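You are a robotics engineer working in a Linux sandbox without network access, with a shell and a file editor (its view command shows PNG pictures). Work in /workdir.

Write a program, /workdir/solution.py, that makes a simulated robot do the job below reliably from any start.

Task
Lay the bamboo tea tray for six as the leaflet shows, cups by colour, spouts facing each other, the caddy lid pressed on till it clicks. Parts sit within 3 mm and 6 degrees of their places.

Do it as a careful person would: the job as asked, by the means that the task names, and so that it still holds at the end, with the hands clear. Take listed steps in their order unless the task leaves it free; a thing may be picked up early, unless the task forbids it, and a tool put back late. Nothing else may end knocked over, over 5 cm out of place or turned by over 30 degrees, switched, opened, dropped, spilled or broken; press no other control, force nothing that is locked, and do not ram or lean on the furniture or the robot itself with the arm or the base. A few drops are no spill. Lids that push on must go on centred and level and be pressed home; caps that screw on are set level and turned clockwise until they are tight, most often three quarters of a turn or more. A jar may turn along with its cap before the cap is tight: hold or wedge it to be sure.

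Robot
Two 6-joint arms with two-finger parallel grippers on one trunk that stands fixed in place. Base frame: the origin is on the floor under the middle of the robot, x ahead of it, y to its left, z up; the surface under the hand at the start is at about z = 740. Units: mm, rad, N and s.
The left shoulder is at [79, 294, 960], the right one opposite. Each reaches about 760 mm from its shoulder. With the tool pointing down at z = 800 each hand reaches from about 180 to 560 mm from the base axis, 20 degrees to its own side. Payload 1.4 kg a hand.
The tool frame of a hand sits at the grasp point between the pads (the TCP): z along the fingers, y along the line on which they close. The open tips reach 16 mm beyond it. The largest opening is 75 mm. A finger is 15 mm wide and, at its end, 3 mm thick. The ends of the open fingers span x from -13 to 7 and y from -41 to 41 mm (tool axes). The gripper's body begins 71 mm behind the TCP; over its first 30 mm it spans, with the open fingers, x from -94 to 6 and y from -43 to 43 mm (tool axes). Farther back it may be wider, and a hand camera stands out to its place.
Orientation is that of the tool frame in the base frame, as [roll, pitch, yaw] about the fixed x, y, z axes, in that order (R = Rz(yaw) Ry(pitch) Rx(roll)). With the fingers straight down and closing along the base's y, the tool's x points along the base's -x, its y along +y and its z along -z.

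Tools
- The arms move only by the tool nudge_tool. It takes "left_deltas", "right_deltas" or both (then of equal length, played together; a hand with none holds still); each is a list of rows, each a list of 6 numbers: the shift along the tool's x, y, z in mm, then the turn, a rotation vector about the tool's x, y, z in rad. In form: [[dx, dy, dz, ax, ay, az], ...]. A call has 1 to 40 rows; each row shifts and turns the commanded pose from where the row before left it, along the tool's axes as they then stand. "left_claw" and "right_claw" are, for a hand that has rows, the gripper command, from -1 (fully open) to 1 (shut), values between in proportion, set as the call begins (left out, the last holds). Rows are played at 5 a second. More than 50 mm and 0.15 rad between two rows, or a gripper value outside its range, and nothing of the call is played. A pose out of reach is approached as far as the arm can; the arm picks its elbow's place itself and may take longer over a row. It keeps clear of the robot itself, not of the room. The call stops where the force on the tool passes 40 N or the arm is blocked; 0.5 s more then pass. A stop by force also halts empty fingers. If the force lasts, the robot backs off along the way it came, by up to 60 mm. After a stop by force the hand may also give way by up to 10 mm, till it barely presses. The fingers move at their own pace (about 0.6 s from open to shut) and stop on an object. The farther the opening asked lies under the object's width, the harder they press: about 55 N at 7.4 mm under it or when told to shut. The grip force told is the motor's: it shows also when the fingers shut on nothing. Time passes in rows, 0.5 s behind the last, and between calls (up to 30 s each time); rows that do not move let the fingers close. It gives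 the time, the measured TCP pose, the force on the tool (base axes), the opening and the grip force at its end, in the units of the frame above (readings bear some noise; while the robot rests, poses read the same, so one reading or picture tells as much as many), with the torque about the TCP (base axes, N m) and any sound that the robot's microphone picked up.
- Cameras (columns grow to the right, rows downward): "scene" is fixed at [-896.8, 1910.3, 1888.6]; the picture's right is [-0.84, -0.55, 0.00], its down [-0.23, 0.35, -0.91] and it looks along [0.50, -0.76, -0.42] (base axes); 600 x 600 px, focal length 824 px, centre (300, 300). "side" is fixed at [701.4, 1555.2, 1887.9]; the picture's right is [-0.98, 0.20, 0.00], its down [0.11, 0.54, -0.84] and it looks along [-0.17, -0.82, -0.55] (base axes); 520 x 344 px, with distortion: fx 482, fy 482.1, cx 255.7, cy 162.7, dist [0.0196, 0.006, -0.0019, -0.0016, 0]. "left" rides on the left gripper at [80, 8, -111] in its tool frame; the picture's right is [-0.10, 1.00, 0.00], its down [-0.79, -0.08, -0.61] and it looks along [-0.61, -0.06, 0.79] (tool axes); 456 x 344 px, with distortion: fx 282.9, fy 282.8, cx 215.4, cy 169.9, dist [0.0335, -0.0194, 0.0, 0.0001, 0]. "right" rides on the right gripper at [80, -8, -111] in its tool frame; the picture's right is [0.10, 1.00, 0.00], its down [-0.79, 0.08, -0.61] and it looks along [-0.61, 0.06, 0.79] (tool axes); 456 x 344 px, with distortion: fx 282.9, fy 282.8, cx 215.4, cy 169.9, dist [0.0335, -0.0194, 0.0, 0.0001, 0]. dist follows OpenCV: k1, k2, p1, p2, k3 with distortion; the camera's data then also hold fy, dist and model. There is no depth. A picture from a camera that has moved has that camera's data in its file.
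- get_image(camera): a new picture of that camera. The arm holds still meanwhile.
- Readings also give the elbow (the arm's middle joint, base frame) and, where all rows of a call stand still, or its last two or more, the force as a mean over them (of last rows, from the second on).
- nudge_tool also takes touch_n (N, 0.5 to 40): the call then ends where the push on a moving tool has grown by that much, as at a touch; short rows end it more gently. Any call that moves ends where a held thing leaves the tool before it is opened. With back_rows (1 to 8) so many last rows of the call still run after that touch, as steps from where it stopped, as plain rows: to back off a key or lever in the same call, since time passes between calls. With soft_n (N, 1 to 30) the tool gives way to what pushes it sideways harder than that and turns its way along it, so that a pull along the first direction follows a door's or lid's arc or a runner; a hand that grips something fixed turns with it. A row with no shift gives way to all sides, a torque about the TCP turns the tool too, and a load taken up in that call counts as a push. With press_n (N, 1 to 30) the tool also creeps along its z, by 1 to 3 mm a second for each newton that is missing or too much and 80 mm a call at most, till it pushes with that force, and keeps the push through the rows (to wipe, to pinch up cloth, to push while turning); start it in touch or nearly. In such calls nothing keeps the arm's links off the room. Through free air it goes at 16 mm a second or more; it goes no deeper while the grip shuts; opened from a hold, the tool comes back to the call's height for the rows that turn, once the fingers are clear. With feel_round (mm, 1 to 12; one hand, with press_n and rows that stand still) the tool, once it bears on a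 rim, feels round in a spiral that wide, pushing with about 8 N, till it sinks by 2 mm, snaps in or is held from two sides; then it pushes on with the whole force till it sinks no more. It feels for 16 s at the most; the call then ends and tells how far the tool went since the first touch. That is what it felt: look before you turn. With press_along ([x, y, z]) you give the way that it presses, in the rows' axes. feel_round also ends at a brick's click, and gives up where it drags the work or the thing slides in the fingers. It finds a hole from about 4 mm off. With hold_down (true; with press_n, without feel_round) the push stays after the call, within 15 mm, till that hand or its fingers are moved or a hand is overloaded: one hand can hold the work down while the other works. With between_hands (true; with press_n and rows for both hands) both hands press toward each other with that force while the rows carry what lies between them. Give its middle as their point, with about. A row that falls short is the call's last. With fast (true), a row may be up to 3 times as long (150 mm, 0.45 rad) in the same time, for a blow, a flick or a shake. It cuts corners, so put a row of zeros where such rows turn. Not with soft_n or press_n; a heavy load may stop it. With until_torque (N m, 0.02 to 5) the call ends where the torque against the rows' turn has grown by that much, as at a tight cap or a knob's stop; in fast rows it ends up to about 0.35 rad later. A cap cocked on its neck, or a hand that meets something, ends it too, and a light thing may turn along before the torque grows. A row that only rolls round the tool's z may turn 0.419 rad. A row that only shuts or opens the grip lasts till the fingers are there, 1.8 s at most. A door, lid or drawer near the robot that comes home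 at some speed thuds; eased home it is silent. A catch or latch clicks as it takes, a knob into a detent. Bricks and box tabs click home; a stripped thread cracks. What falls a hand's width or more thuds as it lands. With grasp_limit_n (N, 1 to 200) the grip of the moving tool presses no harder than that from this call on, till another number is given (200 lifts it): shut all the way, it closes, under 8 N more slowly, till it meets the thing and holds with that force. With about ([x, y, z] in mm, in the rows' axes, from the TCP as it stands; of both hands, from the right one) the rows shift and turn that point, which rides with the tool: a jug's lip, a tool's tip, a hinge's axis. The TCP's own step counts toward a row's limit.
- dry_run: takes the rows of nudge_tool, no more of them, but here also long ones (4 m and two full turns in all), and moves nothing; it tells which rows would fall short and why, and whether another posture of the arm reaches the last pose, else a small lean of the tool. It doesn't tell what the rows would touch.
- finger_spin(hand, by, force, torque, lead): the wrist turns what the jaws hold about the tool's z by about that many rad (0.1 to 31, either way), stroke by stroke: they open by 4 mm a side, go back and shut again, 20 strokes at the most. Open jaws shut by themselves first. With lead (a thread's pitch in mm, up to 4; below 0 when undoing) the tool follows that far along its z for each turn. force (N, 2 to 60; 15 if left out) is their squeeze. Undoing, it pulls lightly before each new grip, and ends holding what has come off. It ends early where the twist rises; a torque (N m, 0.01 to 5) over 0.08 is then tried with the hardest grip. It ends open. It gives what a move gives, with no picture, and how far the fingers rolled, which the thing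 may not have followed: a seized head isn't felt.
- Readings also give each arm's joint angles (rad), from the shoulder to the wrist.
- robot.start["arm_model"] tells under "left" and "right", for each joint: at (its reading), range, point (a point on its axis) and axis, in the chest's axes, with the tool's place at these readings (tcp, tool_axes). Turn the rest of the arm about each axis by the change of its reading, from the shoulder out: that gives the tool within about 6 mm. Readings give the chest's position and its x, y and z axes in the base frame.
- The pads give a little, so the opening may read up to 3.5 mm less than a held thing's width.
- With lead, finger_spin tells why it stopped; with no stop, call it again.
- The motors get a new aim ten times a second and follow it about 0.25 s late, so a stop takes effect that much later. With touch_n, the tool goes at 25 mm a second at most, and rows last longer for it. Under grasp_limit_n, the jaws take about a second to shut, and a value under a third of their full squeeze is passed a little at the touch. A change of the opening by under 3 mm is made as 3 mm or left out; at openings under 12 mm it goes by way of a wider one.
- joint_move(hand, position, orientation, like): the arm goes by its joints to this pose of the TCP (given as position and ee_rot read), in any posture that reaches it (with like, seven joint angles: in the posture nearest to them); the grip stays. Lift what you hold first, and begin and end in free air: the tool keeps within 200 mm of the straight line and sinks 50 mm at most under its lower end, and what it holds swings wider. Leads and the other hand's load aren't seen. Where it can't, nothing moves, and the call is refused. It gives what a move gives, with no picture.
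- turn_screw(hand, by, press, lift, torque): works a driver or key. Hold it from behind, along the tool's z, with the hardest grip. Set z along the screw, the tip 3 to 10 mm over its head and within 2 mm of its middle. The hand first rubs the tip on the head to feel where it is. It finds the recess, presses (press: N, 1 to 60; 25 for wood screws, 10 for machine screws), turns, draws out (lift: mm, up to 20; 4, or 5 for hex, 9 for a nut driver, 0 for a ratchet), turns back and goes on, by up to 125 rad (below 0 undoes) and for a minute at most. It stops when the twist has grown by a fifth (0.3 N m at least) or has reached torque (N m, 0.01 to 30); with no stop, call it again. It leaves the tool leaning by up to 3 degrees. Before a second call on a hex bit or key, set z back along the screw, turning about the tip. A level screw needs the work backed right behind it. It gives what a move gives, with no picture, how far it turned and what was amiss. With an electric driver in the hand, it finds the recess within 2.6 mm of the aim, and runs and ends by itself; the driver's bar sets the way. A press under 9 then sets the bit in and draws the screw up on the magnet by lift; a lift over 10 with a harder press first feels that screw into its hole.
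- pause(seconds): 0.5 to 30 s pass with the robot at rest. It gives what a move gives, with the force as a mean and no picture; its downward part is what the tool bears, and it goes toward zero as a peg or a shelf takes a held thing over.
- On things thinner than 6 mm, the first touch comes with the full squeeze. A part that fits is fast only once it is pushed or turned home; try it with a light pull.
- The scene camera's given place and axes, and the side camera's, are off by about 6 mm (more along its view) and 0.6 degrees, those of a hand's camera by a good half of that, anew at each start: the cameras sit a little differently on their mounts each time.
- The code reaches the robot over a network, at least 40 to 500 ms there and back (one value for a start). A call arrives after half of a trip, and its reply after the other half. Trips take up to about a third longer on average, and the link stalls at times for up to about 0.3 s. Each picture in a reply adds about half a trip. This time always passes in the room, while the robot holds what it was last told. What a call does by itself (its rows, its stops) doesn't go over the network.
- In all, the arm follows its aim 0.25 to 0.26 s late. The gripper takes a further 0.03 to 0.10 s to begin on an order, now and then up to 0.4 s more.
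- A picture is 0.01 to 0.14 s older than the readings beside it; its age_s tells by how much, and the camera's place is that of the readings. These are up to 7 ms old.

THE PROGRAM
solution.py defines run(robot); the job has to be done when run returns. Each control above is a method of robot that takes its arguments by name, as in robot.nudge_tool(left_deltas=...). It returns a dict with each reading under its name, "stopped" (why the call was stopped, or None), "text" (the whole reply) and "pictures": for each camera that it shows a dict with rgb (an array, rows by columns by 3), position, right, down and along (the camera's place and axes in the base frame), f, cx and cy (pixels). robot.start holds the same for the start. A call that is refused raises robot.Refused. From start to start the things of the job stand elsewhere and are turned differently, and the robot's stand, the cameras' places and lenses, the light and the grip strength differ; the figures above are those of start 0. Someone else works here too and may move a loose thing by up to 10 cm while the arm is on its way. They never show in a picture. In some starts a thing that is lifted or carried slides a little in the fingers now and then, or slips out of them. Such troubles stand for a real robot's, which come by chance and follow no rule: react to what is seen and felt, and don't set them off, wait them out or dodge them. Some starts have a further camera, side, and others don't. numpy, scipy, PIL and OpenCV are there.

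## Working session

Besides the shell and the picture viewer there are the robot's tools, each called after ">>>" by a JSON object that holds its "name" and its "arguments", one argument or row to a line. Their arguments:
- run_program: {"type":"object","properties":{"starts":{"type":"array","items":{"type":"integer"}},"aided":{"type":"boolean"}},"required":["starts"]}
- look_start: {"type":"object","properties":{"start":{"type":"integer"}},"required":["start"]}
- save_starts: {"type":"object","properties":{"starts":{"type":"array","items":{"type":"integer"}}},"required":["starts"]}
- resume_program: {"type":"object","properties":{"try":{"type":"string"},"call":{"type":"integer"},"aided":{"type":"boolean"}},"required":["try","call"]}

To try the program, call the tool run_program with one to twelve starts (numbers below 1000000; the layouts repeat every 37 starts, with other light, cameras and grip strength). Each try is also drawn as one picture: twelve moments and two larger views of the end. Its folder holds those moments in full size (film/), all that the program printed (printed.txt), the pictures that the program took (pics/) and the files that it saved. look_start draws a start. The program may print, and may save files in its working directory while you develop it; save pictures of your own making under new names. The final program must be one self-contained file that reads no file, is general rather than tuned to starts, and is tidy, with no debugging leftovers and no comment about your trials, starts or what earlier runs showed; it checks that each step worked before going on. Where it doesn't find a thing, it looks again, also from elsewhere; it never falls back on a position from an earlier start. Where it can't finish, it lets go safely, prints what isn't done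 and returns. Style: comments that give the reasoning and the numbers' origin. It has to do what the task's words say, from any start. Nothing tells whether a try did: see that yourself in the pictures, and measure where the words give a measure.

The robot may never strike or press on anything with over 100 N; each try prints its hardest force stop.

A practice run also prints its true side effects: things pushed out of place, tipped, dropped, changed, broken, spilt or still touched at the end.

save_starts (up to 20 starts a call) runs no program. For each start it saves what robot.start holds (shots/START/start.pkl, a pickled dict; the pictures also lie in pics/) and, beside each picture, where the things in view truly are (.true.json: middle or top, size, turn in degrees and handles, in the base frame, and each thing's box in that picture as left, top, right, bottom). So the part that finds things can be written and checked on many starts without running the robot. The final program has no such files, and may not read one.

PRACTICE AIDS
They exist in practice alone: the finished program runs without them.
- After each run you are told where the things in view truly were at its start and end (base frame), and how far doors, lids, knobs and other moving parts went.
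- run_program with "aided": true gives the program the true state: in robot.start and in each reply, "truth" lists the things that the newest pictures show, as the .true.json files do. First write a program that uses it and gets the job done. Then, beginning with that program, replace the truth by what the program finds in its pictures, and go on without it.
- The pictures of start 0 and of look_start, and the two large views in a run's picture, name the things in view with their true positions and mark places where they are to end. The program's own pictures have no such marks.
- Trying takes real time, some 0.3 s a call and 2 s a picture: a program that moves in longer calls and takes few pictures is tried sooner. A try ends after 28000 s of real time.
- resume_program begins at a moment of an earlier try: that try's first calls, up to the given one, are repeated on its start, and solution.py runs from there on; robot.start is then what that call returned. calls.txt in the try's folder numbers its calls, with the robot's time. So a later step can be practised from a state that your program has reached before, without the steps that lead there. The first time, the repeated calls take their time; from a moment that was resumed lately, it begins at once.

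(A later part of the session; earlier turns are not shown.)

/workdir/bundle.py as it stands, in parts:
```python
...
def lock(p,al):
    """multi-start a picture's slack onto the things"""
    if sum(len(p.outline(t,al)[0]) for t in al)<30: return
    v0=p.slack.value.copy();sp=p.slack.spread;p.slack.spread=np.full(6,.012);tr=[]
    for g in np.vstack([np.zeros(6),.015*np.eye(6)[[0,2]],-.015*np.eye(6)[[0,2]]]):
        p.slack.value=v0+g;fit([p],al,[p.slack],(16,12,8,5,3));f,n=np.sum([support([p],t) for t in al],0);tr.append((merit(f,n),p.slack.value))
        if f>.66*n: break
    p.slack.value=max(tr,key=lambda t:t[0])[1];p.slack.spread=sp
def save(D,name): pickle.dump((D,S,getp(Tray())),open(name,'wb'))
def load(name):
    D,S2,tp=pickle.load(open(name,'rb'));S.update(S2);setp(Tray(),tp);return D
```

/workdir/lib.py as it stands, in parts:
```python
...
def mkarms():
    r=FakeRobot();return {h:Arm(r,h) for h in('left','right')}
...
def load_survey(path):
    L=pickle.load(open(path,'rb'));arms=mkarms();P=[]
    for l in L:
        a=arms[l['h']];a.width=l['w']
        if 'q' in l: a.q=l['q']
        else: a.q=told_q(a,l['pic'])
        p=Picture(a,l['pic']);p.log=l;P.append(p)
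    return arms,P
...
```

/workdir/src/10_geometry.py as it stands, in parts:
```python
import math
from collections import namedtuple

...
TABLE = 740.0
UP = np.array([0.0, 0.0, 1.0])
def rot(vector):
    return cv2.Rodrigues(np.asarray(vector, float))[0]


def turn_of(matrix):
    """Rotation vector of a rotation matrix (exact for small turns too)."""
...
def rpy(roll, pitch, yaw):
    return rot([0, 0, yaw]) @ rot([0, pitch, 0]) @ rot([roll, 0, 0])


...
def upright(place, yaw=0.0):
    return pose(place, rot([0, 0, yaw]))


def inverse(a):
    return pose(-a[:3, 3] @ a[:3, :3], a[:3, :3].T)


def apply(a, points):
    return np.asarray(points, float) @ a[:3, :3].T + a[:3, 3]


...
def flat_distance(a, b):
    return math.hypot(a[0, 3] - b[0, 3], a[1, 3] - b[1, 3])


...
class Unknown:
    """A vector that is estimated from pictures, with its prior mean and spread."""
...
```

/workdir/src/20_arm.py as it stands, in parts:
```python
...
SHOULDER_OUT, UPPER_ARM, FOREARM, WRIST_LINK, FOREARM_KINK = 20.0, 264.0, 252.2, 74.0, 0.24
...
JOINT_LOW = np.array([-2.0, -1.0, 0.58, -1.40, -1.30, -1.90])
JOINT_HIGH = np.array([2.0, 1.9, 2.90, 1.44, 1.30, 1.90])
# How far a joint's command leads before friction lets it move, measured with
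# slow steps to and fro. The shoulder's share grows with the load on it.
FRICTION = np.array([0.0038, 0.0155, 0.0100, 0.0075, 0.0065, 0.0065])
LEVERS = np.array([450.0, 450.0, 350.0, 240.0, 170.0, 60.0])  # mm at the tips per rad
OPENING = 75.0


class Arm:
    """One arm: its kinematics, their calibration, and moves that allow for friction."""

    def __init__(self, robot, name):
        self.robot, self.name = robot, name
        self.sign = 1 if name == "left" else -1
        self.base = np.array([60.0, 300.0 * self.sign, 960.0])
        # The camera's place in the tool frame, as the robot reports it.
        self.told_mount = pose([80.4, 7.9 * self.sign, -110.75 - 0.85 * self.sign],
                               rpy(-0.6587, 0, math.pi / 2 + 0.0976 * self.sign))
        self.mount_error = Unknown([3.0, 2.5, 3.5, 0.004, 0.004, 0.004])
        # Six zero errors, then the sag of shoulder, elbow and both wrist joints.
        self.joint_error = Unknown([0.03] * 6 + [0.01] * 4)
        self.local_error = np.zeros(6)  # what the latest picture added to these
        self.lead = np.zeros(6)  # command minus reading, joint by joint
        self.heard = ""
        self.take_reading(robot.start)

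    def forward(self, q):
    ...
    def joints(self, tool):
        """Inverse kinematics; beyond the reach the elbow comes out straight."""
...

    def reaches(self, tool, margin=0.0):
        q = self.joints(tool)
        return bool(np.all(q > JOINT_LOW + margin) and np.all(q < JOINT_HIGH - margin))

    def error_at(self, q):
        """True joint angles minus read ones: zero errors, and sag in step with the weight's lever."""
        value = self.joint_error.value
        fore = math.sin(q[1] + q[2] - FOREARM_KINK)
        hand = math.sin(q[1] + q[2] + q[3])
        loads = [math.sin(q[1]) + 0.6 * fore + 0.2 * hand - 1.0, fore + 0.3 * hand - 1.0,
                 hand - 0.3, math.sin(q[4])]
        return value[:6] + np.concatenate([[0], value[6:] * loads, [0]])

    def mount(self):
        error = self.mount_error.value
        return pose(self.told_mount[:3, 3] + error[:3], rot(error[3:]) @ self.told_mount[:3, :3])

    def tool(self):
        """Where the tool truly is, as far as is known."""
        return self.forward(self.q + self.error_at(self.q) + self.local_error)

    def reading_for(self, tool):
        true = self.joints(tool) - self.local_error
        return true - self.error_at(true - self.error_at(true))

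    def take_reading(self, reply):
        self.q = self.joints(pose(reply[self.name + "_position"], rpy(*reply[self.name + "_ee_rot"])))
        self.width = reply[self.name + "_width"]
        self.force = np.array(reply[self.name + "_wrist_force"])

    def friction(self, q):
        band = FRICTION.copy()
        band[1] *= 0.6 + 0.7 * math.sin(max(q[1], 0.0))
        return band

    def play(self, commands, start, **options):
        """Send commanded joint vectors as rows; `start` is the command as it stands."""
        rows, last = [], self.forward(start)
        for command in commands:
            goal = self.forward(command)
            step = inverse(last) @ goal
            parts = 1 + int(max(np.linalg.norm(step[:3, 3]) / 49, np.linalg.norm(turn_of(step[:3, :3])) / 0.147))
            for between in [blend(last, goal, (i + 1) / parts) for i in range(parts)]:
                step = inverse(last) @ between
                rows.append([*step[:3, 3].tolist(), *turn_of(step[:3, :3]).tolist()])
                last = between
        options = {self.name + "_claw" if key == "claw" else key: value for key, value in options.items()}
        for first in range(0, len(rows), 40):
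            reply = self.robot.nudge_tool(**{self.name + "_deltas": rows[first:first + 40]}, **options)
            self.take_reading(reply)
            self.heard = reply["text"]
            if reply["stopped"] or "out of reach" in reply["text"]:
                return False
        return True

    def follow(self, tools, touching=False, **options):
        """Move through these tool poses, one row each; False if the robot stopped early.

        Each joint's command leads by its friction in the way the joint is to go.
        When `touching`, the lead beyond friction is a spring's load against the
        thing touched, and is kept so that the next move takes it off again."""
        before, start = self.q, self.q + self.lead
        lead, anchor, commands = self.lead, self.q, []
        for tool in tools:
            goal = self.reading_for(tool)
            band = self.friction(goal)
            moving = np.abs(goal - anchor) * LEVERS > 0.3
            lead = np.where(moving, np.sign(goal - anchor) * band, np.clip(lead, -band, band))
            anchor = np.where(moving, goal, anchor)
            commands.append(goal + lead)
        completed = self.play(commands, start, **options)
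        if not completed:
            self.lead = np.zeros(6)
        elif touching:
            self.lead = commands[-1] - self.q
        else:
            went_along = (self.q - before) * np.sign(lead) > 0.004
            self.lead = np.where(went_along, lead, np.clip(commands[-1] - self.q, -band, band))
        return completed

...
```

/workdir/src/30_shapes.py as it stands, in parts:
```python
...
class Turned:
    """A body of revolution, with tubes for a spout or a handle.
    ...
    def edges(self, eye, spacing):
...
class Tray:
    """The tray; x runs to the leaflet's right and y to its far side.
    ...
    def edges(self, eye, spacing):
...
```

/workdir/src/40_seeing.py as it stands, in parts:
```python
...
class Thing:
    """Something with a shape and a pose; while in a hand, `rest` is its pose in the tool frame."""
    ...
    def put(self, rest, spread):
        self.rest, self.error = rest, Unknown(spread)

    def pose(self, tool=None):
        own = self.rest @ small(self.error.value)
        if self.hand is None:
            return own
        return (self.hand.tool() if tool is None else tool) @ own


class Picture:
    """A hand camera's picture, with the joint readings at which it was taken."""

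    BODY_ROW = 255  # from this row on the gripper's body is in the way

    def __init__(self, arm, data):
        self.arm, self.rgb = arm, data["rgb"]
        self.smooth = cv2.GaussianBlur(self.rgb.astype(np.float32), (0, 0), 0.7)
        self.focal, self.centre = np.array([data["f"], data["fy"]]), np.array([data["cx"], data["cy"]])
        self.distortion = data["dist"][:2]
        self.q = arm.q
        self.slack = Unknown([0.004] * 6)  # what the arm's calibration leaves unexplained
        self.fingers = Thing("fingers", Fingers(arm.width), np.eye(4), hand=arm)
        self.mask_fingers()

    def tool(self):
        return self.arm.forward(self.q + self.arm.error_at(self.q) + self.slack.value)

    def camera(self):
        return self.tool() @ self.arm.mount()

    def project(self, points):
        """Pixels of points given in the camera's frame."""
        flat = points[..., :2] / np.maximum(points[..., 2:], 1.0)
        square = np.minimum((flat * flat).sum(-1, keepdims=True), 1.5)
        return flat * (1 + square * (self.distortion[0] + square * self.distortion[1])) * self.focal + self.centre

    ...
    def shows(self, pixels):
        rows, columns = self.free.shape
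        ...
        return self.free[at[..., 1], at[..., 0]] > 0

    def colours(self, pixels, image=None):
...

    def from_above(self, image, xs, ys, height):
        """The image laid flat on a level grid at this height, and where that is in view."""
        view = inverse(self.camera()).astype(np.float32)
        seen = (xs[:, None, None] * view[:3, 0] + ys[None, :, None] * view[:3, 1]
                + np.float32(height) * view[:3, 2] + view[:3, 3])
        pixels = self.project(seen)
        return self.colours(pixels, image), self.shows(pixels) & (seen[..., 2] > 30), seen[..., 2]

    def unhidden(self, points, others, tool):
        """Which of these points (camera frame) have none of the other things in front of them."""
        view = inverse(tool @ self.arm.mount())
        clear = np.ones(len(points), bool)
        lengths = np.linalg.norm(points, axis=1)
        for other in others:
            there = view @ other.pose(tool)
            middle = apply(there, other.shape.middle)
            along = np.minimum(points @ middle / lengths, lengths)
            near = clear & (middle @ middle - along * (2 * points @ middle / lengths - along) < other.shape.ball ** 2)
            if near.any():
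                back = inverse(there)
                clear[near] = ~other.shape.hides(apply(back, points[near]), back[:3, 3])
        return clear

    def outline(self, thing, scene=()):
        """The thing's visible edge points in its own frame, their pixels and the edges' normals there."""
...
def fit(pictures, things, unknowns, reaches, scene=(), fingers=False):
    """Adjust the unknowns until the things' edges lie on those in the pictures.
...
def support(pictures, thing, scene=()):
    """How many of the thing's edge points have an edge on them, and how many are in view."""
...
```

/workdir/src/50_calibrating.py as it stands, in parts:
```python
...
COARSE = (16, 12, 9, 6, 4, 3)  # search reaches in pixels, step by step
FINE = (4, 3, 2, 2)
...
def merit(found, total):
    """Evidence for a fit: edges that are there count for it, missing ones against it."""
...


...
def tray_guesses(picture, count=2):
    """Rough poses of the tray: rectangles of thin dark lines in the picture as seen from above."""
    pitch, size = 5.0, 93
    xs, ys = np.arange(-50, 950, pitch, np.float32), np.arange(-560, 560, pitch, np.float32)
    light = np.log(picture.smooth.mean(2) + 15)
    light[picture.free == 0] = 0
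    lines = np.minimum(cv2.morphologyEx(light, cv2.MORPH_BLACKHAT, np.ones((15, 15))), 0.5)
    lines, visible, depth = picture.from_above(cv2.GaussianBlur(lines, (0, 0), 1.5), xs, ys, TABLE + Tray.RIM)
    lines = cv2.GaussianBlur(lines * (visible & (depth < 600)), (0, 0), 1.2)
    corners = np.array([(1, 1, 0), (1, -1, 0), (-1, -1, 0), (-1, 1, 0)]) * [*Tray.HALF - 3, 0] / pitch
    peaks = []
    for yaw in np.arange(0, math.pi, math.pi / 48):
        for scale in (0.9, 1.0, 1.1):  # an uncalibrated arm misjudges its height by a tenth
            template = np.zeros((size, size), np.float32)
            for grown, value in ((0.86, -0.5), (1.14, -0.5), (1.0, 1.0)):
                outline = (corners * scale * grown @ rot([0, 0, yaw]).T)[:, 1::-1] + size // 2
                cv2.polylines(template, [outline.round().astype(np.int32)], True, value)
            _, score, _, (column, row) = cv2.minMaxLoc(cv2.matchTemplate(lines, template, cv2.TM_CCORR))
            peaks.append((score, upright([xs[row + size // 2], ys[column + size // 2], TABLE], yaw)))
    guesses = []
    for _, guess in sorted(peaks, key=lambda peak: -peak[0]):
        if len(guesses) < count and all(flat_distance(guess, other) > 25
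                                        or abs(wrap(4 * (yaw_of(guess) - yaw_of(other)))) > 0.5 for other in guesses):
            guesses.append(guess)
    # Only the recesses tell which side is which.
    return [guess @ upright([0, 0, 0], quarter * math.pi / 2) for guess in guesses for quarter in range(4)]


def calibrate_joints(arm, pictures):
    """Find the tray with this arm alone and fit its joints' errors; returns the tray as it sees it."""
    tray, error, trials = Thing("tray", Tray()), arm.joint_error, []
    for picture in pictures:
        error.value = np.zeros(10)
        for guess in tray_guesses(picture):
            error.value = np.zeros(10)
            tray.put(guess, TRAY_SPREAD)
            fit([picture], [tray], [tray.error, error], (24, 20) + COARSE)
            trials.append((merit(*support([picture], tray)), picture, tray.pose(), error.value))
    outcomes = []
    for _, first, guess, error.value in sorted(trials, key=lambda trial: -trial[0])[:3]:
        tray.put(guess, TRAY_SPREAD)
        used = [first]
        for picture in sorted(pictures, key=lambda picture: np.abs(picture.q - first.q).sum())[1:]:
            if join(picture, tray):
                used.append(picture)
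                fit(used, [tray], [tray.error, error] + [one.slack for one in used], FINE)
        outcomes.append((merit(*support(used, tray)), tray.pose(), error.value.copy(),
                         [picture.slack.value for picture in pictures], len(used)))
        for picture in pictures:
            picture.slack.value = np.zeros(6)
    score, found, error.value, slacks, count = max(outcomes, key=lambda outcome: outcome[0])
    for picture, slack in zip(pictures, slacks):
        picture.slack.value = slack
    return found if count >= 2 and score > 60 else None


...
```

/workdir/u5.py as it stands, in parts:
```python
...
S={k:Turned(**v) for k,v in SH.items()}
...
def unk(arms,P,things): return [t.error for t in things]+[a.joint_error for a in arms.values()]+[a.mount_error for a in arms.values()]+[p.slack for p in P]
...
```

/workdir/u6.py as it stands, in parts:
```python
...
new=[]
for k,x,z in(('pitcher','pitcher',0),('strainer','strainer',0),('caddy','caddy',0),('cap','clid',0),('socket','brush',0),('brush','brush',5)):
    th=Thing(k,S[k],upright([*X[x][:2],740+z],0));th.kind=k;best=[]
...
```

```bash
cd /workdir && python3 - <<'EOF'
s=open('src/20_arm.py').read()
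a=s.index("# How far a joint's command leads");b=s.index("OPENING = 75.0")
s=s[:a]+'''# How far a joint's command leads before friction lets it move, measured with
# slow steps to and fro. The shoulder's share grows with the load on it.
FRICTION = np.array([0.0030, 0.0155, 0.0080, 0.0065, 0.0065, 0.0065])
# The azimuth also has this much play to either side of its reading (seen in pictures).
BACKLASH = 0.0028
# A joint is only turned back for more than this; less is within its scatter.
DEAD_BAND = np.array([0.0008, 0.003, 0.005, 0.005, 0.004, 0.006])
# What the readings leave out, as means and spreads over calibrations of both arms:
# six zero errors, the sag of shoulder, elbow and wrist, the base's shift and lean.
ERROR_MEAN = np.array([0, 0.008, -0.003, 0.016, 0.004, 0, 0.004, 0.035, 0.011, -0.008, -2.2, 0, -2.6, 0, -0.0145])
ERROR_SPREAD = [0.003, 0.007, 0.003, 0.035, 0.025, 0.045, 0.004, 0.018, 0.003, 0.003, 1, 1.5, 1.5, 0.003, 0.006]
'''+s[b:]
s=s.replace('''        # Six zero errors, then the sag of shoulder, elbow and both wrist joints.
        self.joint_error = Unknown([0.03] * 6 + [0.01] * 4)
''','''        self.joint_error = Unknown(ERROR_SPREAD)
''')
s=s.replace('''        self.heard = ""
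        self.take_reading(robot.start)''','''        self.heard = ""
        self.take_reading(robot.start, None)''')
a=s.index("    def reaches(");b=s.index("    def friction(")
s=s[:a]+'''    def reaches(self, tool, margin=0.0):
        q = self.joints(inverse(self.footing()) @ tool)
        return bool(np.all(q > JOINT_LOW + margin) and np.all(q < JOINT_HIGH - margin))

    def error_at(self, q):
        """True joint angles minus read ones: zero errors, and sag in step with the weight's lever."""
        error = ERROR_MEAN + self.joint_error.value
        fore = math.sin(q[1] + q[2] - FOREARM_KINK)
        hand = math.sin(q[1] + q[2] + q[3])
        loads = [math.sin(q[1]) + 0.6 * fore + 0.2 * hand - 1.0, fore + 0.3 * hand - 1.0,
                 hand - 0.3, math.sin(q[4])]
        return error[:6] + np.concatenate([[-0.3 * error[4]], error[6:10] * loads, [0]])

    def footing(self):
        """The error of the arm's base. The wrist's zero errors hardly move the tips of
        a hand in its usual posture: each comes with a shift that makes up for it."""
        error = ERROR_MEAN + self.joint_error.value
        lean = rot([error[13], error[14], 0])
        shift = error[10:13] + [229 * error[3], -43 * error[4] - 25 * error[5], 0]
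        return pose(self.base + shift - lean @ self.base, lean)

    def mount(self):
        error = self.mount_error.value
        return pose(self.told_mount[:3, 3] + error[:3], rot(error[3:]) @ self.told_mount[:3, :3])

    def tool_at(self, q, local_error):
        return self.footing() @ self.forward(q + self.error_at(q) + local_error)

    def tool(self):
        """Where the tool truly is, as far as is known."""
        return self.tool_at(self.q, self.local_error)

    def reading_for(self, tool):
        true = self.joints(inverse(self.footing()) @ tool) - self.local_error
        return true - self.error_at(true - self.error_at(true))

    def take_reading(self, reply, came_from):
        """Note a reply; within its play the azimuth stays toward where it `came_from`."""
        self.q = self.joints(pose(reply[self.name + "_position"], rpy(*reply[self.name + "_ee_rot"])))
        if came_from is not None:
            self.q[0] += np.clip(came_from - self.q[0], -BACKLASH, BACKLASH)
        self.width = reply[self.name + "_width"]
        self.force = np.array(reply[self.name + "_wrist_force"])

'''+s[b:]
s=s.replace('''        band = FRICTION.copy()
''','''        band = FRICTION.copy()
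        band[0] += BACKLASH
''')
s=s.replace('''        rows, last = [], self.forward(start)
        for command in commands:
''','''        rows, last, azimuth = [], self.forward(start), self.q[0]
        for command in commands:
            # Drawn along on a longer leash than the true one, this ends on the side the joint came from.
            azimuth = np.clip(azimuth, command[0] - 0.012, command[0] + 0.012)
''')
s=s.replace("self.take_reading(reply)\n","self.take_reading(reply, azimuth)\n")
s=s.replace("moving = np.abs(goal - anchor) * LEVERS > 0.3","moving = np.abs(goal - anchor) > DEAD_BAND")
open('src/20_arm.py','w').write(s)
s=open('src/40_seeing.py').read()
s=s.replace("return self.arm.forward(self.q + self.arm.error_at(self.q) + self.slack.value)","return self.arm.tool_at(self.q, self.slack.value)")
s=s.replace("self.slack = Unknown([0.004] * 6)  # what the arm's calibration leaves unexplained","self.slack = Unknown(self.SLACK)")
s=s.replace("is in the way\n","is in the way\n    SLACK = np.array([2.5, 1.5, 1.5, 2, 3, 3]) / 1000  # joint errors that the calibration leaves unexplained\n",1)
open('src/40_seeing.py','w').write(s)
s=open('src/50_calibrating.py').read()
s=s.replace("np.zeros(10)","np.zeros(len(ERROR_MEAN))")
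open('src/50_calibrating.py','w').write(s)
s=open('lib.py').read()
s=s.replace("if 'q' in l: a.q=l['q']","if 'q' in l: a.q=l['q']-np.eye(6)[0]*(BACKLASH*np.sign(l['lead'][0]) if '/008' in path else 0)")
open('lib.py','w').write(s)
EOF
cat > u12.py <<'EOF'
from bundle import *
Dold=load('d3.pkl');D={}
for s,(_,Po,al) in Dold.items():
    # carry the old per-picture poses over to the new arm model
    oa=Po[0].arm;arms=mkarms();P=[]
    for po in Po:
        o=po.arm;v=o.joint_error.value;q=po.q;fo=np.sin(q[1]+q[2]-.24);ha=np.sin(q[1]+q[2]+q[3])
        T=o.forward(q+v[:6]+np.r_[0,v[6:]*[np.sin(q[1])+.6*fo+.2*ha-1,fo+.3*ha-1,ha-.3,np.sin(q[4])],0]+po.slack.value)
        a=arms[o.name];a.mount_error.value=o.mount_error.value;a.robot=None;po.arm=a;po.fingers.hand=a;po.T=T
        if 'lead' in getattr(po,'log',{}): po.q=q-np.eye(6)[0]*BACKLASH*np.sign(po.log['lead'][0])
        po.slack=Unknown(Picture.SLACK*[1.5 if s==0 else 1,1,1,1,1,1])
    from scipy.optimize import least_squares
    for a in arms.values():
        ps=[p for p in Po if p.arm is a and np.trace(p.info[:3,:3])>20]
        def res(x):
            a.joint_error.value=x*ERROR_SPREAD
            return np.r_[x,*[np.r_[(d:=inverse(p.T)@p.tool())[:3,3]/1.5,turn_of(d[:3,:3])/.005] for p in ps]]
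        res(least_squares(res,np.zeros(15),loss='soft_l1').x)
    if s==0:
        for p in Po[28:]: lock(p,al)
    fit(Po,al,unk(arms,Po,al),(6,4,3),scene=al,fingers=True)
    print(s,np.std([p.slack.value for p in Po],0)*1000,[abs(a.joint_error.value/ERROR_SPREAD).max().round(1) for a in arms.values()])
    D[s]=(arms,Po,al)
save(D,'d4.pkl')
EOF
time OMP_NUM_THREADS=1 python3 u12.py
```

```text
0 [3.21 0.53 0.47 0.59 1.43 0.74] [np.float64(1.4), np.float64(1.7)]
1 [0.7  0.39 0.44 0.95 1.46 0.88] [np.float64(1.4), np.float64(1.1)]
2 [0.49 0.4  0.32 0.72 1.28 0.9 ] [np.float64(1.4), np.float64(0.6)]
5 [0.82 0.33 0.3  0.59 1.05 0.88] [np.float64(0.9), np.float64(1.9)]
6 [0.62 0.44 0.32 0.56 0.95 1.09] [np.float64(1.5), np.float64(0.8)]
11 [0.78 0.39 0.41 0.6  1.4  1.02] [np.float64(1.2), np.float64(1.1)]
12 [0.88 0.31 0.34 0.67 1.47 1.05] [np.float64(2.2), np.float64(1.5)]
13 [0.83 0.45 0.33 0.54 1.13 0.81] [np.float64(0.7), np.float64(1.6)]
16 [0.92 0.43 0.34 0.52 1.24 1.06] [np.float64(1.1), np.float64(0.7)]
17 [0.81 0.38 0.52 0.92 1.14 0.83] [np.float64(1.2), np.float64(2.8)]
20 [0.86 0.31 0.26 0.5  1.07 0.94] [np.float64(1.3), np.float64(1.4)]
21 [0.63 0.53 0.48 0.75 1.48 0.87] [np.float64(1.5), np.float64(1.7)]
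23 [0.72 0.38 0.38 0.68 1.55 1.03] [np.float64(1.3), np.float64(1.5)]
real	0m34.450s
user	0m32.261s
sys	0m2.039s
```

```bash
cd /workdir && cat > u13.py <<'EOF'
from bundle import *
D=load('d4.pkl');X=pickle.load(open('x0.pkl','rb'))
def table(p,tray):
    xs,ys=np.arange(260,620,6,np.float32),np.arange(-400,400,6,np.float32)+np.float32(tray.pose()[1,3])
    c,v,d=p.from_above(p.smooth,xs,ys,740);G=np.stack(np.meshgrid(xs,ys,[740],indexing='ij'),-1)[:,:,0]
    v&=(abs(apply(inverse(tray.pose()),G)[...,:2])>Tray.HALF+20).any(-1)&(d<500)
    return np.log(c[v]+12)
F={}
def feat(x): return np.stack([x[...,0]-x[...,1],x[...,2]-x[...,1],x.mean(-1)],-1)
arms,P,al=D[0]
for k,xy in(('strainer',(352,-434)),('caddy',(573.6,-220)),('cap',(607,-379)),('socket',(578,303)),('pitcher',(505,-392))):
    th=Thing(k,S[k],upright([*xy,740]));th.kind=k;best=[]
    ps=[p for p in P if len(p.outline(th)[0])>20]
    for dx in(-10,0,10):
      for dy in(-10,0,10):
        th.put(upright([xy[0]+dx,xy[1]+dy,740],0),(20,20,.01,1e-4,1e-4,.3));fit(ps,[th],[th.error],(12,8,5,3),al);best.append((merit(*support(ps,th,al)),th.pose()))
    th.put(max(best,key=lambda b:b[0])[1],(20,20,.01,1e-4,1e-4,.3));print(k,th.pose()[:3,3],support(ps,th,al));al.append(th)
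for s,(arms,P,al) in D.items():
    for a in arms.values():
        ps=[p for p in P if p.arm is a];T=[table(p,al[0]) for p in ps];ref=np.median(np.vstack(T),0)
        if s in(0,1,20,21): print(s,feat(ref),np.std([feat(np.median(t,0)) for t in T if len(t)>100],0))
        F.setdefault('table',[]).append(feat(np.vstack(T)[::20]-ref))
        for p in ps:
            for t in al:
                if t.name=='tray':
                    X_=np.c_[np.random.uniform(-130,130,(60,2)),np.full(60,22)]
                else:
                    pts,px,_=p.outline(t,al)
                    if len(pts)<25: continue
                    X_=t.shape.middle*1.2+(pts-t.shape.middle*1.2)*np.random.uniform(.2,.8,(len(pts),1))
                c=apply(inverse(p.camera())@t.pose(),X_);px=p.project(c);v=p.shows(px)&(c[:,2]>30)&(c[:,2]<450)&p.unhidden(c,[o for o in al if o is not t],p.tool())
                if v.any(): F.setdefault(t.name,[]).append(feat(np.log(p.colours(px[v][None])[0]+12)-ref))
for k,v in F.items():
    v=np.vstack(v);print('%-9s'%k,len(v),*np.percentile(v,[5,25,50,75,95],axis=0).T)
EOF
time OMP_NUM_THREADS=1 python3 u13.py
```

```text
strainer [ 351.25 -429.07  740.  ] (np.float64(191.93906063427232), 283)
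caddy [ 574.55 -220.1   740.  ] (np.float64(799.5105184009916), 1510)
cap [ 607.67 -377.46  740.  ] (np.float64(143.6462346852127), 364)
socket [579.38 302.75 740.  ] (np.float64(443.57299936414853), 560)
pitcher [ 516.83 -381.74  740.  ] (np.float64(165.53509950322845), 630)
0 [ 0.13 -0.21  4.73] [0.03 0.03 0.12]
0 [ 0.11 -0.18  4.56] [0.03 0.03 0.11]
1 [ 0.14 -0.18  4.88] [0.01 0.02 0.05]
1 [ 0.12 -0.17  4.77] [0.01 0.01 0.08]
20 [ 0.04 -0.13  5.1 ] [0.01 0.01 0.11]
20 [ 0.1  -0.19  4.76] [0.01 0.01 0.11]
21 [ 0.13 -0.21  4.88] [0.01 0.02 0.1 ]
21 [ 0.14 -0.18  4.63] [0.01 0.01 0.1 ]
table     17805 [-0.16 -0.01  0.    0.02  0.14] [-0.05 -0.02 -0.01  0.03  0.19] [-0.91 -0.3  -0.    0.13  0.29]
tray      5693 [0.05 0.08 0.09 0.11 0.12] [-0.19 -0.16 -0.14 -0.1  -0.03] [-0.43 -0.2  -0.1  -0.    0.11]
stand     20760 [-0.01  0.04  0.07  0.1   0.14] [0.02 0.06 0.09 0.13 0.16] [-1.04 -0.77 -0.63 -0.49 -0.29]
caddy     1339 [0.08 0.31 0.71 0.84 0.92] [-0.5  -0.35 -0.04  0.01  0.14] [-1.43 -0.97 -0.81 -0.54 -0.16]
green     2600 [-0.61 -0.54 -0.43 -0.36 -0.26] [-0.12 -0.08 -0.02  0.03  0.13] [-0.92 -0.69 -0.51 -0.31  0.05]
lid       2502 [0.13 0.19 0.22 0.25 0.29] [-0.02  0.05  0.08  0.1   0.13] [-0.78 -0.5  -0.35 -0.22 -0.08]
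blue      4550 [-0.55 -0.43 -0.29 -0.21 -0.12] [0.32 0.44 0.54 0.69 0.77] [-1.21 -0.87 -0.66 -0.45 -0.07]
socket    415 [0.05 0.08 0.13 0.16 0.19] [-0.09 -0.06 -0.02  0.05  0.1 ] [-1.35 -1.1  -0.95 -0.74 -0.55]
white     3624 [-0.14 -0.13 -0.13 -0.12 -0.03] [0.03 0.14 0.16 0.18 0.19] [-0.43 -0.23 -0.07  0.08  0.36]
pot       4456 [0.09 0.22 0.27 0.34 0.47] [-0.07 -0.02  0.01  0.06  0.14] [-1.82 -1.36 -0.75 -0.57 -0.21]
infuser   2130 [-0.19 -0.17 -0.16 -0.14 -0.01] [0.   0.2  0.22 0.23 0.24] [-1.1  -0.9  -0.58 -0.22  0.33]
cap       139 [0.02 0.05 0.06 0.06 0.07] [-0.58 -0.57 -0.56 -0.54 -0.29] [-0.39 -0.37 -0.36 -0.29 -0.06]
pitcher   362 [-0.13 -0.12 -0.1  -0.07  0.01] [-0.05  0.07  0.11  0.14  0.15] [-0.38 -0.14  0.1   0.2   0.35]
strainer  155 [-0.16 -0.16 -0.15 -0.15 -0.13] [0.15 0.19 0.2  0.21 0.22] [-0.44 -0.25 -0.12 -0.06  0.11]
real	0m15.753s
user	0m15.242s
sys	0m0.496s
```

```bash
cd /workdir && python3 - <<'EOF'
from bundle import *
D=load('d4.pkl')
pickle.dump({k:dict(profile=v.profile,marks=v.marks,tubes=v.tubes) for k,v in S.items()},open('shapes.pkl','wb'))
s=open('src/40_seeing.py').read()
s=s.replace('''    def unhidden(self''','''    @functools.cached_property
    def tints(self):
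        """For each colour in COLOURS, how likely each pixel is of it."""
        light = np.log(cv2.pyrDown(self.rgb).astype(np.float32) + 12) - self.arm.table_colour
        shade = np.stack([light[..., 0] - light[..., 1], light[..., 2] - light[..., 1], light.mean(2)], -1)
        odds = {name: (1 + (((shade - np.float32(mean)) / np.float32(spread)) ** 2).sum(2) / 6) ** -4.5
                / math.prod(spread) for name, (mean, spread) in COLOURS.items()}
        total = sum(odds.values()) + 1.0  # one more share stands for any other colour
        return {name: share / total for name, share in odds.items()}

    def tint(self, colour, pixels):
        return self.colours(pixels.reshape(-1, pixels.shape[-2], 2) / 2, self.tints[colour]).reshape(pixels.shape[:-1])

    def unhidden(self''')
a=s.index("    def from_above(");b=s.index("    @functools")
s=s[:a]+'''    def from_above(self, xs, ys, height):
        """The pixels of a level grid at this height, where it is in view, and how far away."""
        view = inverse(self.camera()).astype(np.float32)
        seen = (xs[:, None, None] * view[:3, 0] + ys[None, :, None] * view[:3, 1]
                + np.float32(height) * view[:3, 2] + view[:3, 3])
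        pixels = self.project(seen)
        return pixels, self.shows(pixels) & (seen[..., 2] > 30), np.linalg.norm(seen, axis=2)

'''+s[b:]
open('src/40_seeing.py','w').write(s)
s=open('src/50_calibrating.py').read()
s=s.replace('''    lines, visible, depth = picture.from_above(cv2.GaussianBlur(lines, (0, 0), 1.5), xs, ys, TABLE + Tray.RIM)
    lines = cv2.GaussianBlur(lines * (visible & (depth < 600)), (0, 0), 1.2)''','''    pixels, visible, distance = picture.from_above(xs, ys, TABLE + Tray.RIM)
    lines = picture.colours(pixels, cv2.GaussianBlur(lines, (0, 0), 1.5))
    lines = cv2.GaussianBlur(lines * (visible & (distance < 650)), (0, 0), 1.2)''')
s+='''def calibrate_colour(arm, pictures, tray):
    """Take the table's colour round the tray as this camera's reference."""
    xs, ys = np.arange(260, 620, 6, np.float32), np.arange(-400, 400, 6, np.float32) + np.float32(tray.pose()[1, 3])
    grid = np.stack(np.meshgrid(xs, ys, [TABLE], indexing="ij"), -1)[:, :, 0]
    beside = (np.abs(apply(inverse(tray.pose()), grid)[..., :2]) > Tray.HALF + 20).any(2)
    samples = []
    for picture in pictures:
        pixels, visible, distance = picture.from_above(xs, ys, TABLE)
        samples.append(picture.colours(pixels)[visible & beside & (distance < 550)])
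    arm.table_colour = np.log(np.median(np.vstack(samples), axis=0) + 12)


'''
open('src/50_calibrating.py','w').write(s)
s=open('src/10_geometry.py').read()
s=s.replace("import math\n","import functools\nimport math\n");open('src/10_geometry.py','w').write(s)
s=open('src/20_arm.py').read()
s=s.replace('''        self.heard = ""\n        self.take''','''        self.table_colour = None  # as this hand's camera renders it\n        self.heard = ""\n        self.take''');open('src/20_arm.py','w').write(s)
EOF
cat > src/35_parts.py <<'EOF'
SHAPES = {k: Turned(**v) for k, v in pickle.load(open('/workdir/shapes.pkl', 'rb')).items()}

# Colours against the table's, as logarithms: red over green, blue over green, brightness.
# Means and spreads over pictures in different light.
COLOURS = {
    "table": ((0.0, 0.0, -0.05), (0.025, 0.04, 0.3)),
    "bamboo": ((0.08, -0.15, -0.1), (0.035, 0.07, 0.3)),
    "walnut": ((0.08, 0.06, -0.75), (0.05, 0.065, 0.25)),
    "clay": ((0.26, 0.04, -0.6), (0.07, 0.06, 0.45)),
    "grey": ((-0.14, 0.18, -0.2), (0.03, 0.05, 0.45)),
    "green": ((-0.43, -0.02, -0.5), (0.12, 0.08, 0.35)),
    "blue": ((-0.32, 0.55, -0.66), (0.14, 0.15, 0.35)),
    "red": ((0.72, 0.0, -0.9), (0.17, 0.1, 0.4)),
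    "gold": ((0.08, -0.53, -0.35), (0.07, 0.13, 0.35)),
}

# `disc` is the height and radius at which a kind looks like a disc of its colour from above.
Kind = namedtuple("Kind", "shape colour count disc")
KINDS = {
    "teapot": Kind(SHAPES["pot"], "clay", 1, (40, 29)),
    "infuser": Kind(SHAPES["infuser"], "grey", 1, (44, 24)),
    "teapot lid": Kind(SHAPES["lid"], "clay", 1, (11, 25)),
    "pitcher": Kind(SHAPES["pitcher"], "grey", 1, (45, 27)),
    "strainer": Kind(SHAPES["strainer"], "grey", 1, (17, 28)),
    "caddy": Kind(SHAPES["caddy"], "red", 1, (60, 20)),
    "caddy lid": Kind(SHAPES["cap"], "gold", 1, (10, 22)),
    "brush stand": Kind(SHAPES["socket"], "walnut", 1, (5, 23)),
    "stand": Kind(SHAPES["stand"], "walnut", 6, (13, 28)),
    "green cup": Kind(SHAPES["cup"], "green", 2, (30, 24)),
    "white cup": Kind(SHAPES["cup"], "grey", 2, (30, 24)),
    "blue cup": Kind(SHAPES["cup"], "blue", 2, (30, 24)),
}


EOF
cat > src/55_finding.py <<'EOF'
# ---------------------------------------------------------------------------
# Finding parts: blobs of their colour are tried against their outline.
# ---------------------------------------------------------------------------

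ON_TABLE = (10, 10, 0.3, 0.003, 0.003, 0.2)  # spread of a pose that is known to stand on a level surface


def blobs(pictures, kind, area, floor):
    """Places in the area (x from, x to, y from, y to) that look like a disc of this kind, best first."""
    pitch, (height, radius) = 3.0, kind.disc
    xs, ys = np.arange(*area[:2], pitch, np.float32), np.arange(*area[2:], pitch, np.float32)
    tinted, weight = 0.0, 0.0
    for picture in pictures:
        pixels, visible, distance = picture.from_above(xs, ys, floor + height)
        share = visible * (300 / np.maximum(distance, 200)) ** 3
        tinted, weight = tinted + share * picture.tint(kind.colour, pixels), weight + share
    out = np.hypot(*np.mgrid[-15:16, -15:16]) * pitch / radius

    def mean_within(region):
        region = region / region.sum()
        return cv2.filter2D(tinted, -1, region) / (cv2.filter2D(weight, -1, region) + 0.03)

    score = mean_within(out < 0.9) - mean_within((out > 1.15) & (out < 1.5))
    peaks = np.argwhere((score == cv2.dilate(score, np.ones((9, 9)))) & (score > 0.2))
    peaks = sorted(peaks, key=lambda peak: -score[tuple(peak)])
    return [upright([xs[row], ys[column], floor]) for row, column in peaks]


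def tinted_share(pictures, thing, points_in, scene):
    """The mean likeness to the thing's colour over its visible points, as chosen by `points_in(picture)`."""
    tinted, count = 0.0, 0
    for picture in pictures:
        tool = picture.tool()
        seen = apply(inverse(picture.camera()) @ thing.pose(tool), points_in(picture))
        seen = seen[picture.shows(picture.project(seen)) & (seen[:, 2] > 30)]
        seen = seen[picture.unhidden(seen, [other for other in scene if other is not thing], tool)]
        if len(seen):
            tinted += picture.tint(KINDS[thing.name].colour, picture.project(seen)).sum()
            count += len(seen)
    return tinted / max(count, 1)


def turn_to_fit(pictures, thing, scene):
    """Turn a pot or pitcher about its axis until handle and spout lie on its colour and edges."""
    start, trials = thing.pose(), []
    beads = thing.shape.beads[:, [0, 0, 1]] * [1, 0, 1]
    for yaw in np.arange(0, 2 * math.pi, 0.1):
        thing.put(start @ upright([0, 0, 0], yaw), ON_TABLE)
        trials.append((tinted_share(pictures, thing, lambda _: beads, scene), yaw))
    peaks = [trial for i, trial in enumerate(trials) if trial[0] >= max(trials[i - 1], trials[(i + 1) % len(trials)])[0]]
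    fits = []
    for _, yaw in sorted(peaks, reverse=True)[:3]:
        thing.put(start @ upright([0, 0, 0], yaw), ON_TABLE)
        fit(pictures, [thing], [thing.error], FINE, scene)
        fits.append((merit(*support(pictures, thing, scene)), thing.pose()))
    thing.put(max(fits, key=lambda one: one[0])[1], ON_TABLE)


def likeness(pictures, thing, scene):
    """0 to 1: how well both outline and colour bear out that the thing is there."""
    found, total = support(pictures, thing, scene)
    middle = UP * KINDS[thing.name].disc[0]
    colour = tinted_share(pictures, thing, lambda picture: middle + 0.7 * (picture.outline(thing)[0] - middle), scene)
    return found / (total + 10) * min(1.0, colour / 0.5)


def try_out(pictures, name, guess, scene):
    """Fit a part of this kind near the guess; returns its likeness and the part."""
    thing = Thing(name, KINDS[name].shape, guess, ON_TABLE)
    pictures = [picture for picture in pictures if len(picture.outline(thing, scene)[0]) >= 12]
    pictures = sorted(pictures, key=lambda picture: np.linalg.norm(picture.camera()[:3, 3] - guess[:3, 3]))[:4]
    fit(pictures, [thing], [thing.error], COARSE[2:], scene)
    if thing.shape.tubes and likeness(pictures, thing, scene) > 0.2:
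        turn_to_fit(pictures, thing, scene)
    thing.put(thing.pose(), ON_TABLE)
    return likeness(pictures, thing, scene), thing


def overlap(a, b):
    return flat_distance(a.pose(), b.pose()) < 0.8 * (a.shape.radius + b.shape.radius)


def find_parts(pictures, wanted, area, scene, floor=TABLE):
    """Parts of the wanted kinds (name: how many) that stand in the area and are not yet in the scene."""
    known, trials = [thing for thing in scene if isinstance(thing.shape, Turned) and not thing.hand], []
    for name, count in wanted.items():
        guesses = [guess for guess in blobs(pictures, KINDS[name], area, floor)
                   if all(flat_distance(guess, thing.pose()) > 25 for thing in known)]
        # Other kinds of the same colour take up some of the best places.
        rivals = sum(kind.count for other, kind in KINDS.items() if other != name and kind.colour == KINDS[name].colour)
        trials += [try_out(pictures, name, guess, scene) for guess in guesses[:count + rivals + 2]]
    parts = []
    for score, thing in sorted(trials, key=lambda trial: -trial[0]):
        if (score > 0.3 and sum(part.name == thing.name for part in parts) < wanted[thing.name]
                and not any(overlap(thing, other) for other in known + parts)):
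            parts.append(thing)
            thing.score = score
    find_parts.trials = trials
    return parts


EOF
cat > u14.py <<'EOF'
from bundle import *
D=load('d4.pkl');out={}
for s,(arms,P,al) in D.items():
    t0=time.time();tray=al[0]
    for a in arms.values(): calibrate_colour(a,[p for p in P if p.arm is a],tray)
    parts=find_parts(P[::1 if s else 2]+(P[29::2] if s==0 else []),{k:v.count for k,v in KINDS.items()},(150,830,-600,520),[tray])
    err=[min(flat_distance(t.pose(),p.pose()) for p in parts if p.name.split()[0].endswith(t.name) or p.name.endswith(t.name)) if any(p.name.split()[0].endswith(t.name) or p.name.endswith(t.name) for p in parts) else 999 for t in al[1:]]
    rej=[(round(sc,2),t.name) for sc,t in sorted(find_parts.trials,key=lambda x:-x[0]) if not any(t.name==p.name and overlap(t,p) for p in parts)][:3]
    print(s,len(parts),'maxerr %.1f'%max(err),'worst',[(p.name,round(p.score,2)) for p in parts[-3:]],'missing',[k for k,v in KINDS.items() if sum(p.name==k for p in parts)<v.count],'rej',rej,'%.0fs'%(time.time()-t0))
    out[s]=[(p.name,p.pose()) for p in parts]
pickle.dump(out,open('found.pkl','wb'))
EOF
time OMP_NUM_THREADS=1 python3 u14.py 2>&1 | sed 's/np.float64//g'
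```

```text
0 17 maxerr 572.3 worst [('teapot', (0.45)), ('caddy', (0.34)), ('caddy lid', (0.32))] missing ['pitcher', 'white cup', 'blue cup'] rej [((0.42), 'brush stand'), ((0.38), 'brush stand'), ((0.37), 'brush stand')] 16s
1 20 maxerr 7.4 worst [('green cup', (0.53)), ('caddy lid', (0.48)), ('teapot', (0.41))] missing [] rej [((0.53), 'strainer'), ((0.51), 'white cup'), ((0.44), 'infuser')] 6s
2 20 maxerr 2.1 worst [('caddy', (0.59)), ('pitcher', (0.58)), ('caddy lid', (0.56))] missing [] rej [((0.53), 'brush stand'), ((0.47), 'brush stand'), ((0.44), 'white cup')] 7s
5 19 maxerr 3.5 worst [('pitcher', (0.48)), ('green cup', (0.42)), ('teapot', (0.42))] missing ['caddy'] rej [((0.53), 'white cup'), ((0.43), 'infuser'), ((0.43), 'infuser')] 9s
6 20 maxerr 1.2 worst [('caddy lid', (0.51)), ('caddy', (0.42)), ('pitcher', (0.33))] missing [] rej [((0.43), 'infuser'), ((0.43), 'brush stand'), ((0.43), 'infuser')] 7s
11 19 maxerr 163.6 worst [('caddy', (0.59)), ('caddy lid', (0.48)), ('stand', (0.41))] missing ['teapot'] rej [((0.48), 'brush stand'), ((0.43), 'infuser'), ((0.4), 'white cup')] 7s
12 18 maxerr 4.9 worst [('strainer', (0.6)), ('caddy lid', (0.55)), ('teapot', (0.39))] missing ['pitcher', 'caddy'] rej [((0.47), 'brush stand'), ((0.46), 'brush stand'), ((0.46), 'white cup')] 8s
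13 20 maxerr 2.3 worst [('teapot', (0.49)), ('white cup', (0.49)), ('caddy lid', (0.49))] missing [] rej [((0.63), 'strainer'), ((0.46), 'infuser'), ((0.44), 'white cup')] 8s
16 18 maxerr 255.0 worst [('strainer', (0.62)), ('caddy lid', (0.53)), ('pitcher', (0.39))] missing ['teapot', 'caddy'] rej [((0.53), 'brush stand'), ((0.52), 'white cup'), ((0.5), 'brush stand')] 7s
17 20 maxerr 3.8 worst [('green cup', (0.51)), ('teapot', (0.45)), ('pitcher', (0.41))] missing [] rej [((0.61), 'brush stand'), ((0.44), 'brush stand'), ((0.43), 'brush stand')] 9s
20 18 maxerr 6.9 worst [('strainer', (0.6)), ('caddy lid', (0.51)), ('teapot', (0.41))] missing ['pitcher', 'caddy'] rej [((0.55), 'brush stand'), ((0.53), 'white cup'), ((0.45), 'infuser')] 9s
21 20 maxerr 5.2 worst [('teapot', (0.39)), ('pitcher', (0.34)), ('caddy', (0.32))] missing [] rej [((0.48), 'brush stand'), ((0.48), 'white cup'), ((0.46), 'brush stand')] 12s
23 20 maxerr 9.6 worst [('caddy', (0.61)), ('caddy lid', (0.49)), ('teapot', (0.33))] missing [] rej [((0.47), 'infuser'), ((0.44), 'brush stand'), ((0.43), 'brush stand')] 11s
real	1m56.681s
user	1m53.827s
sys	0m2.912s
```

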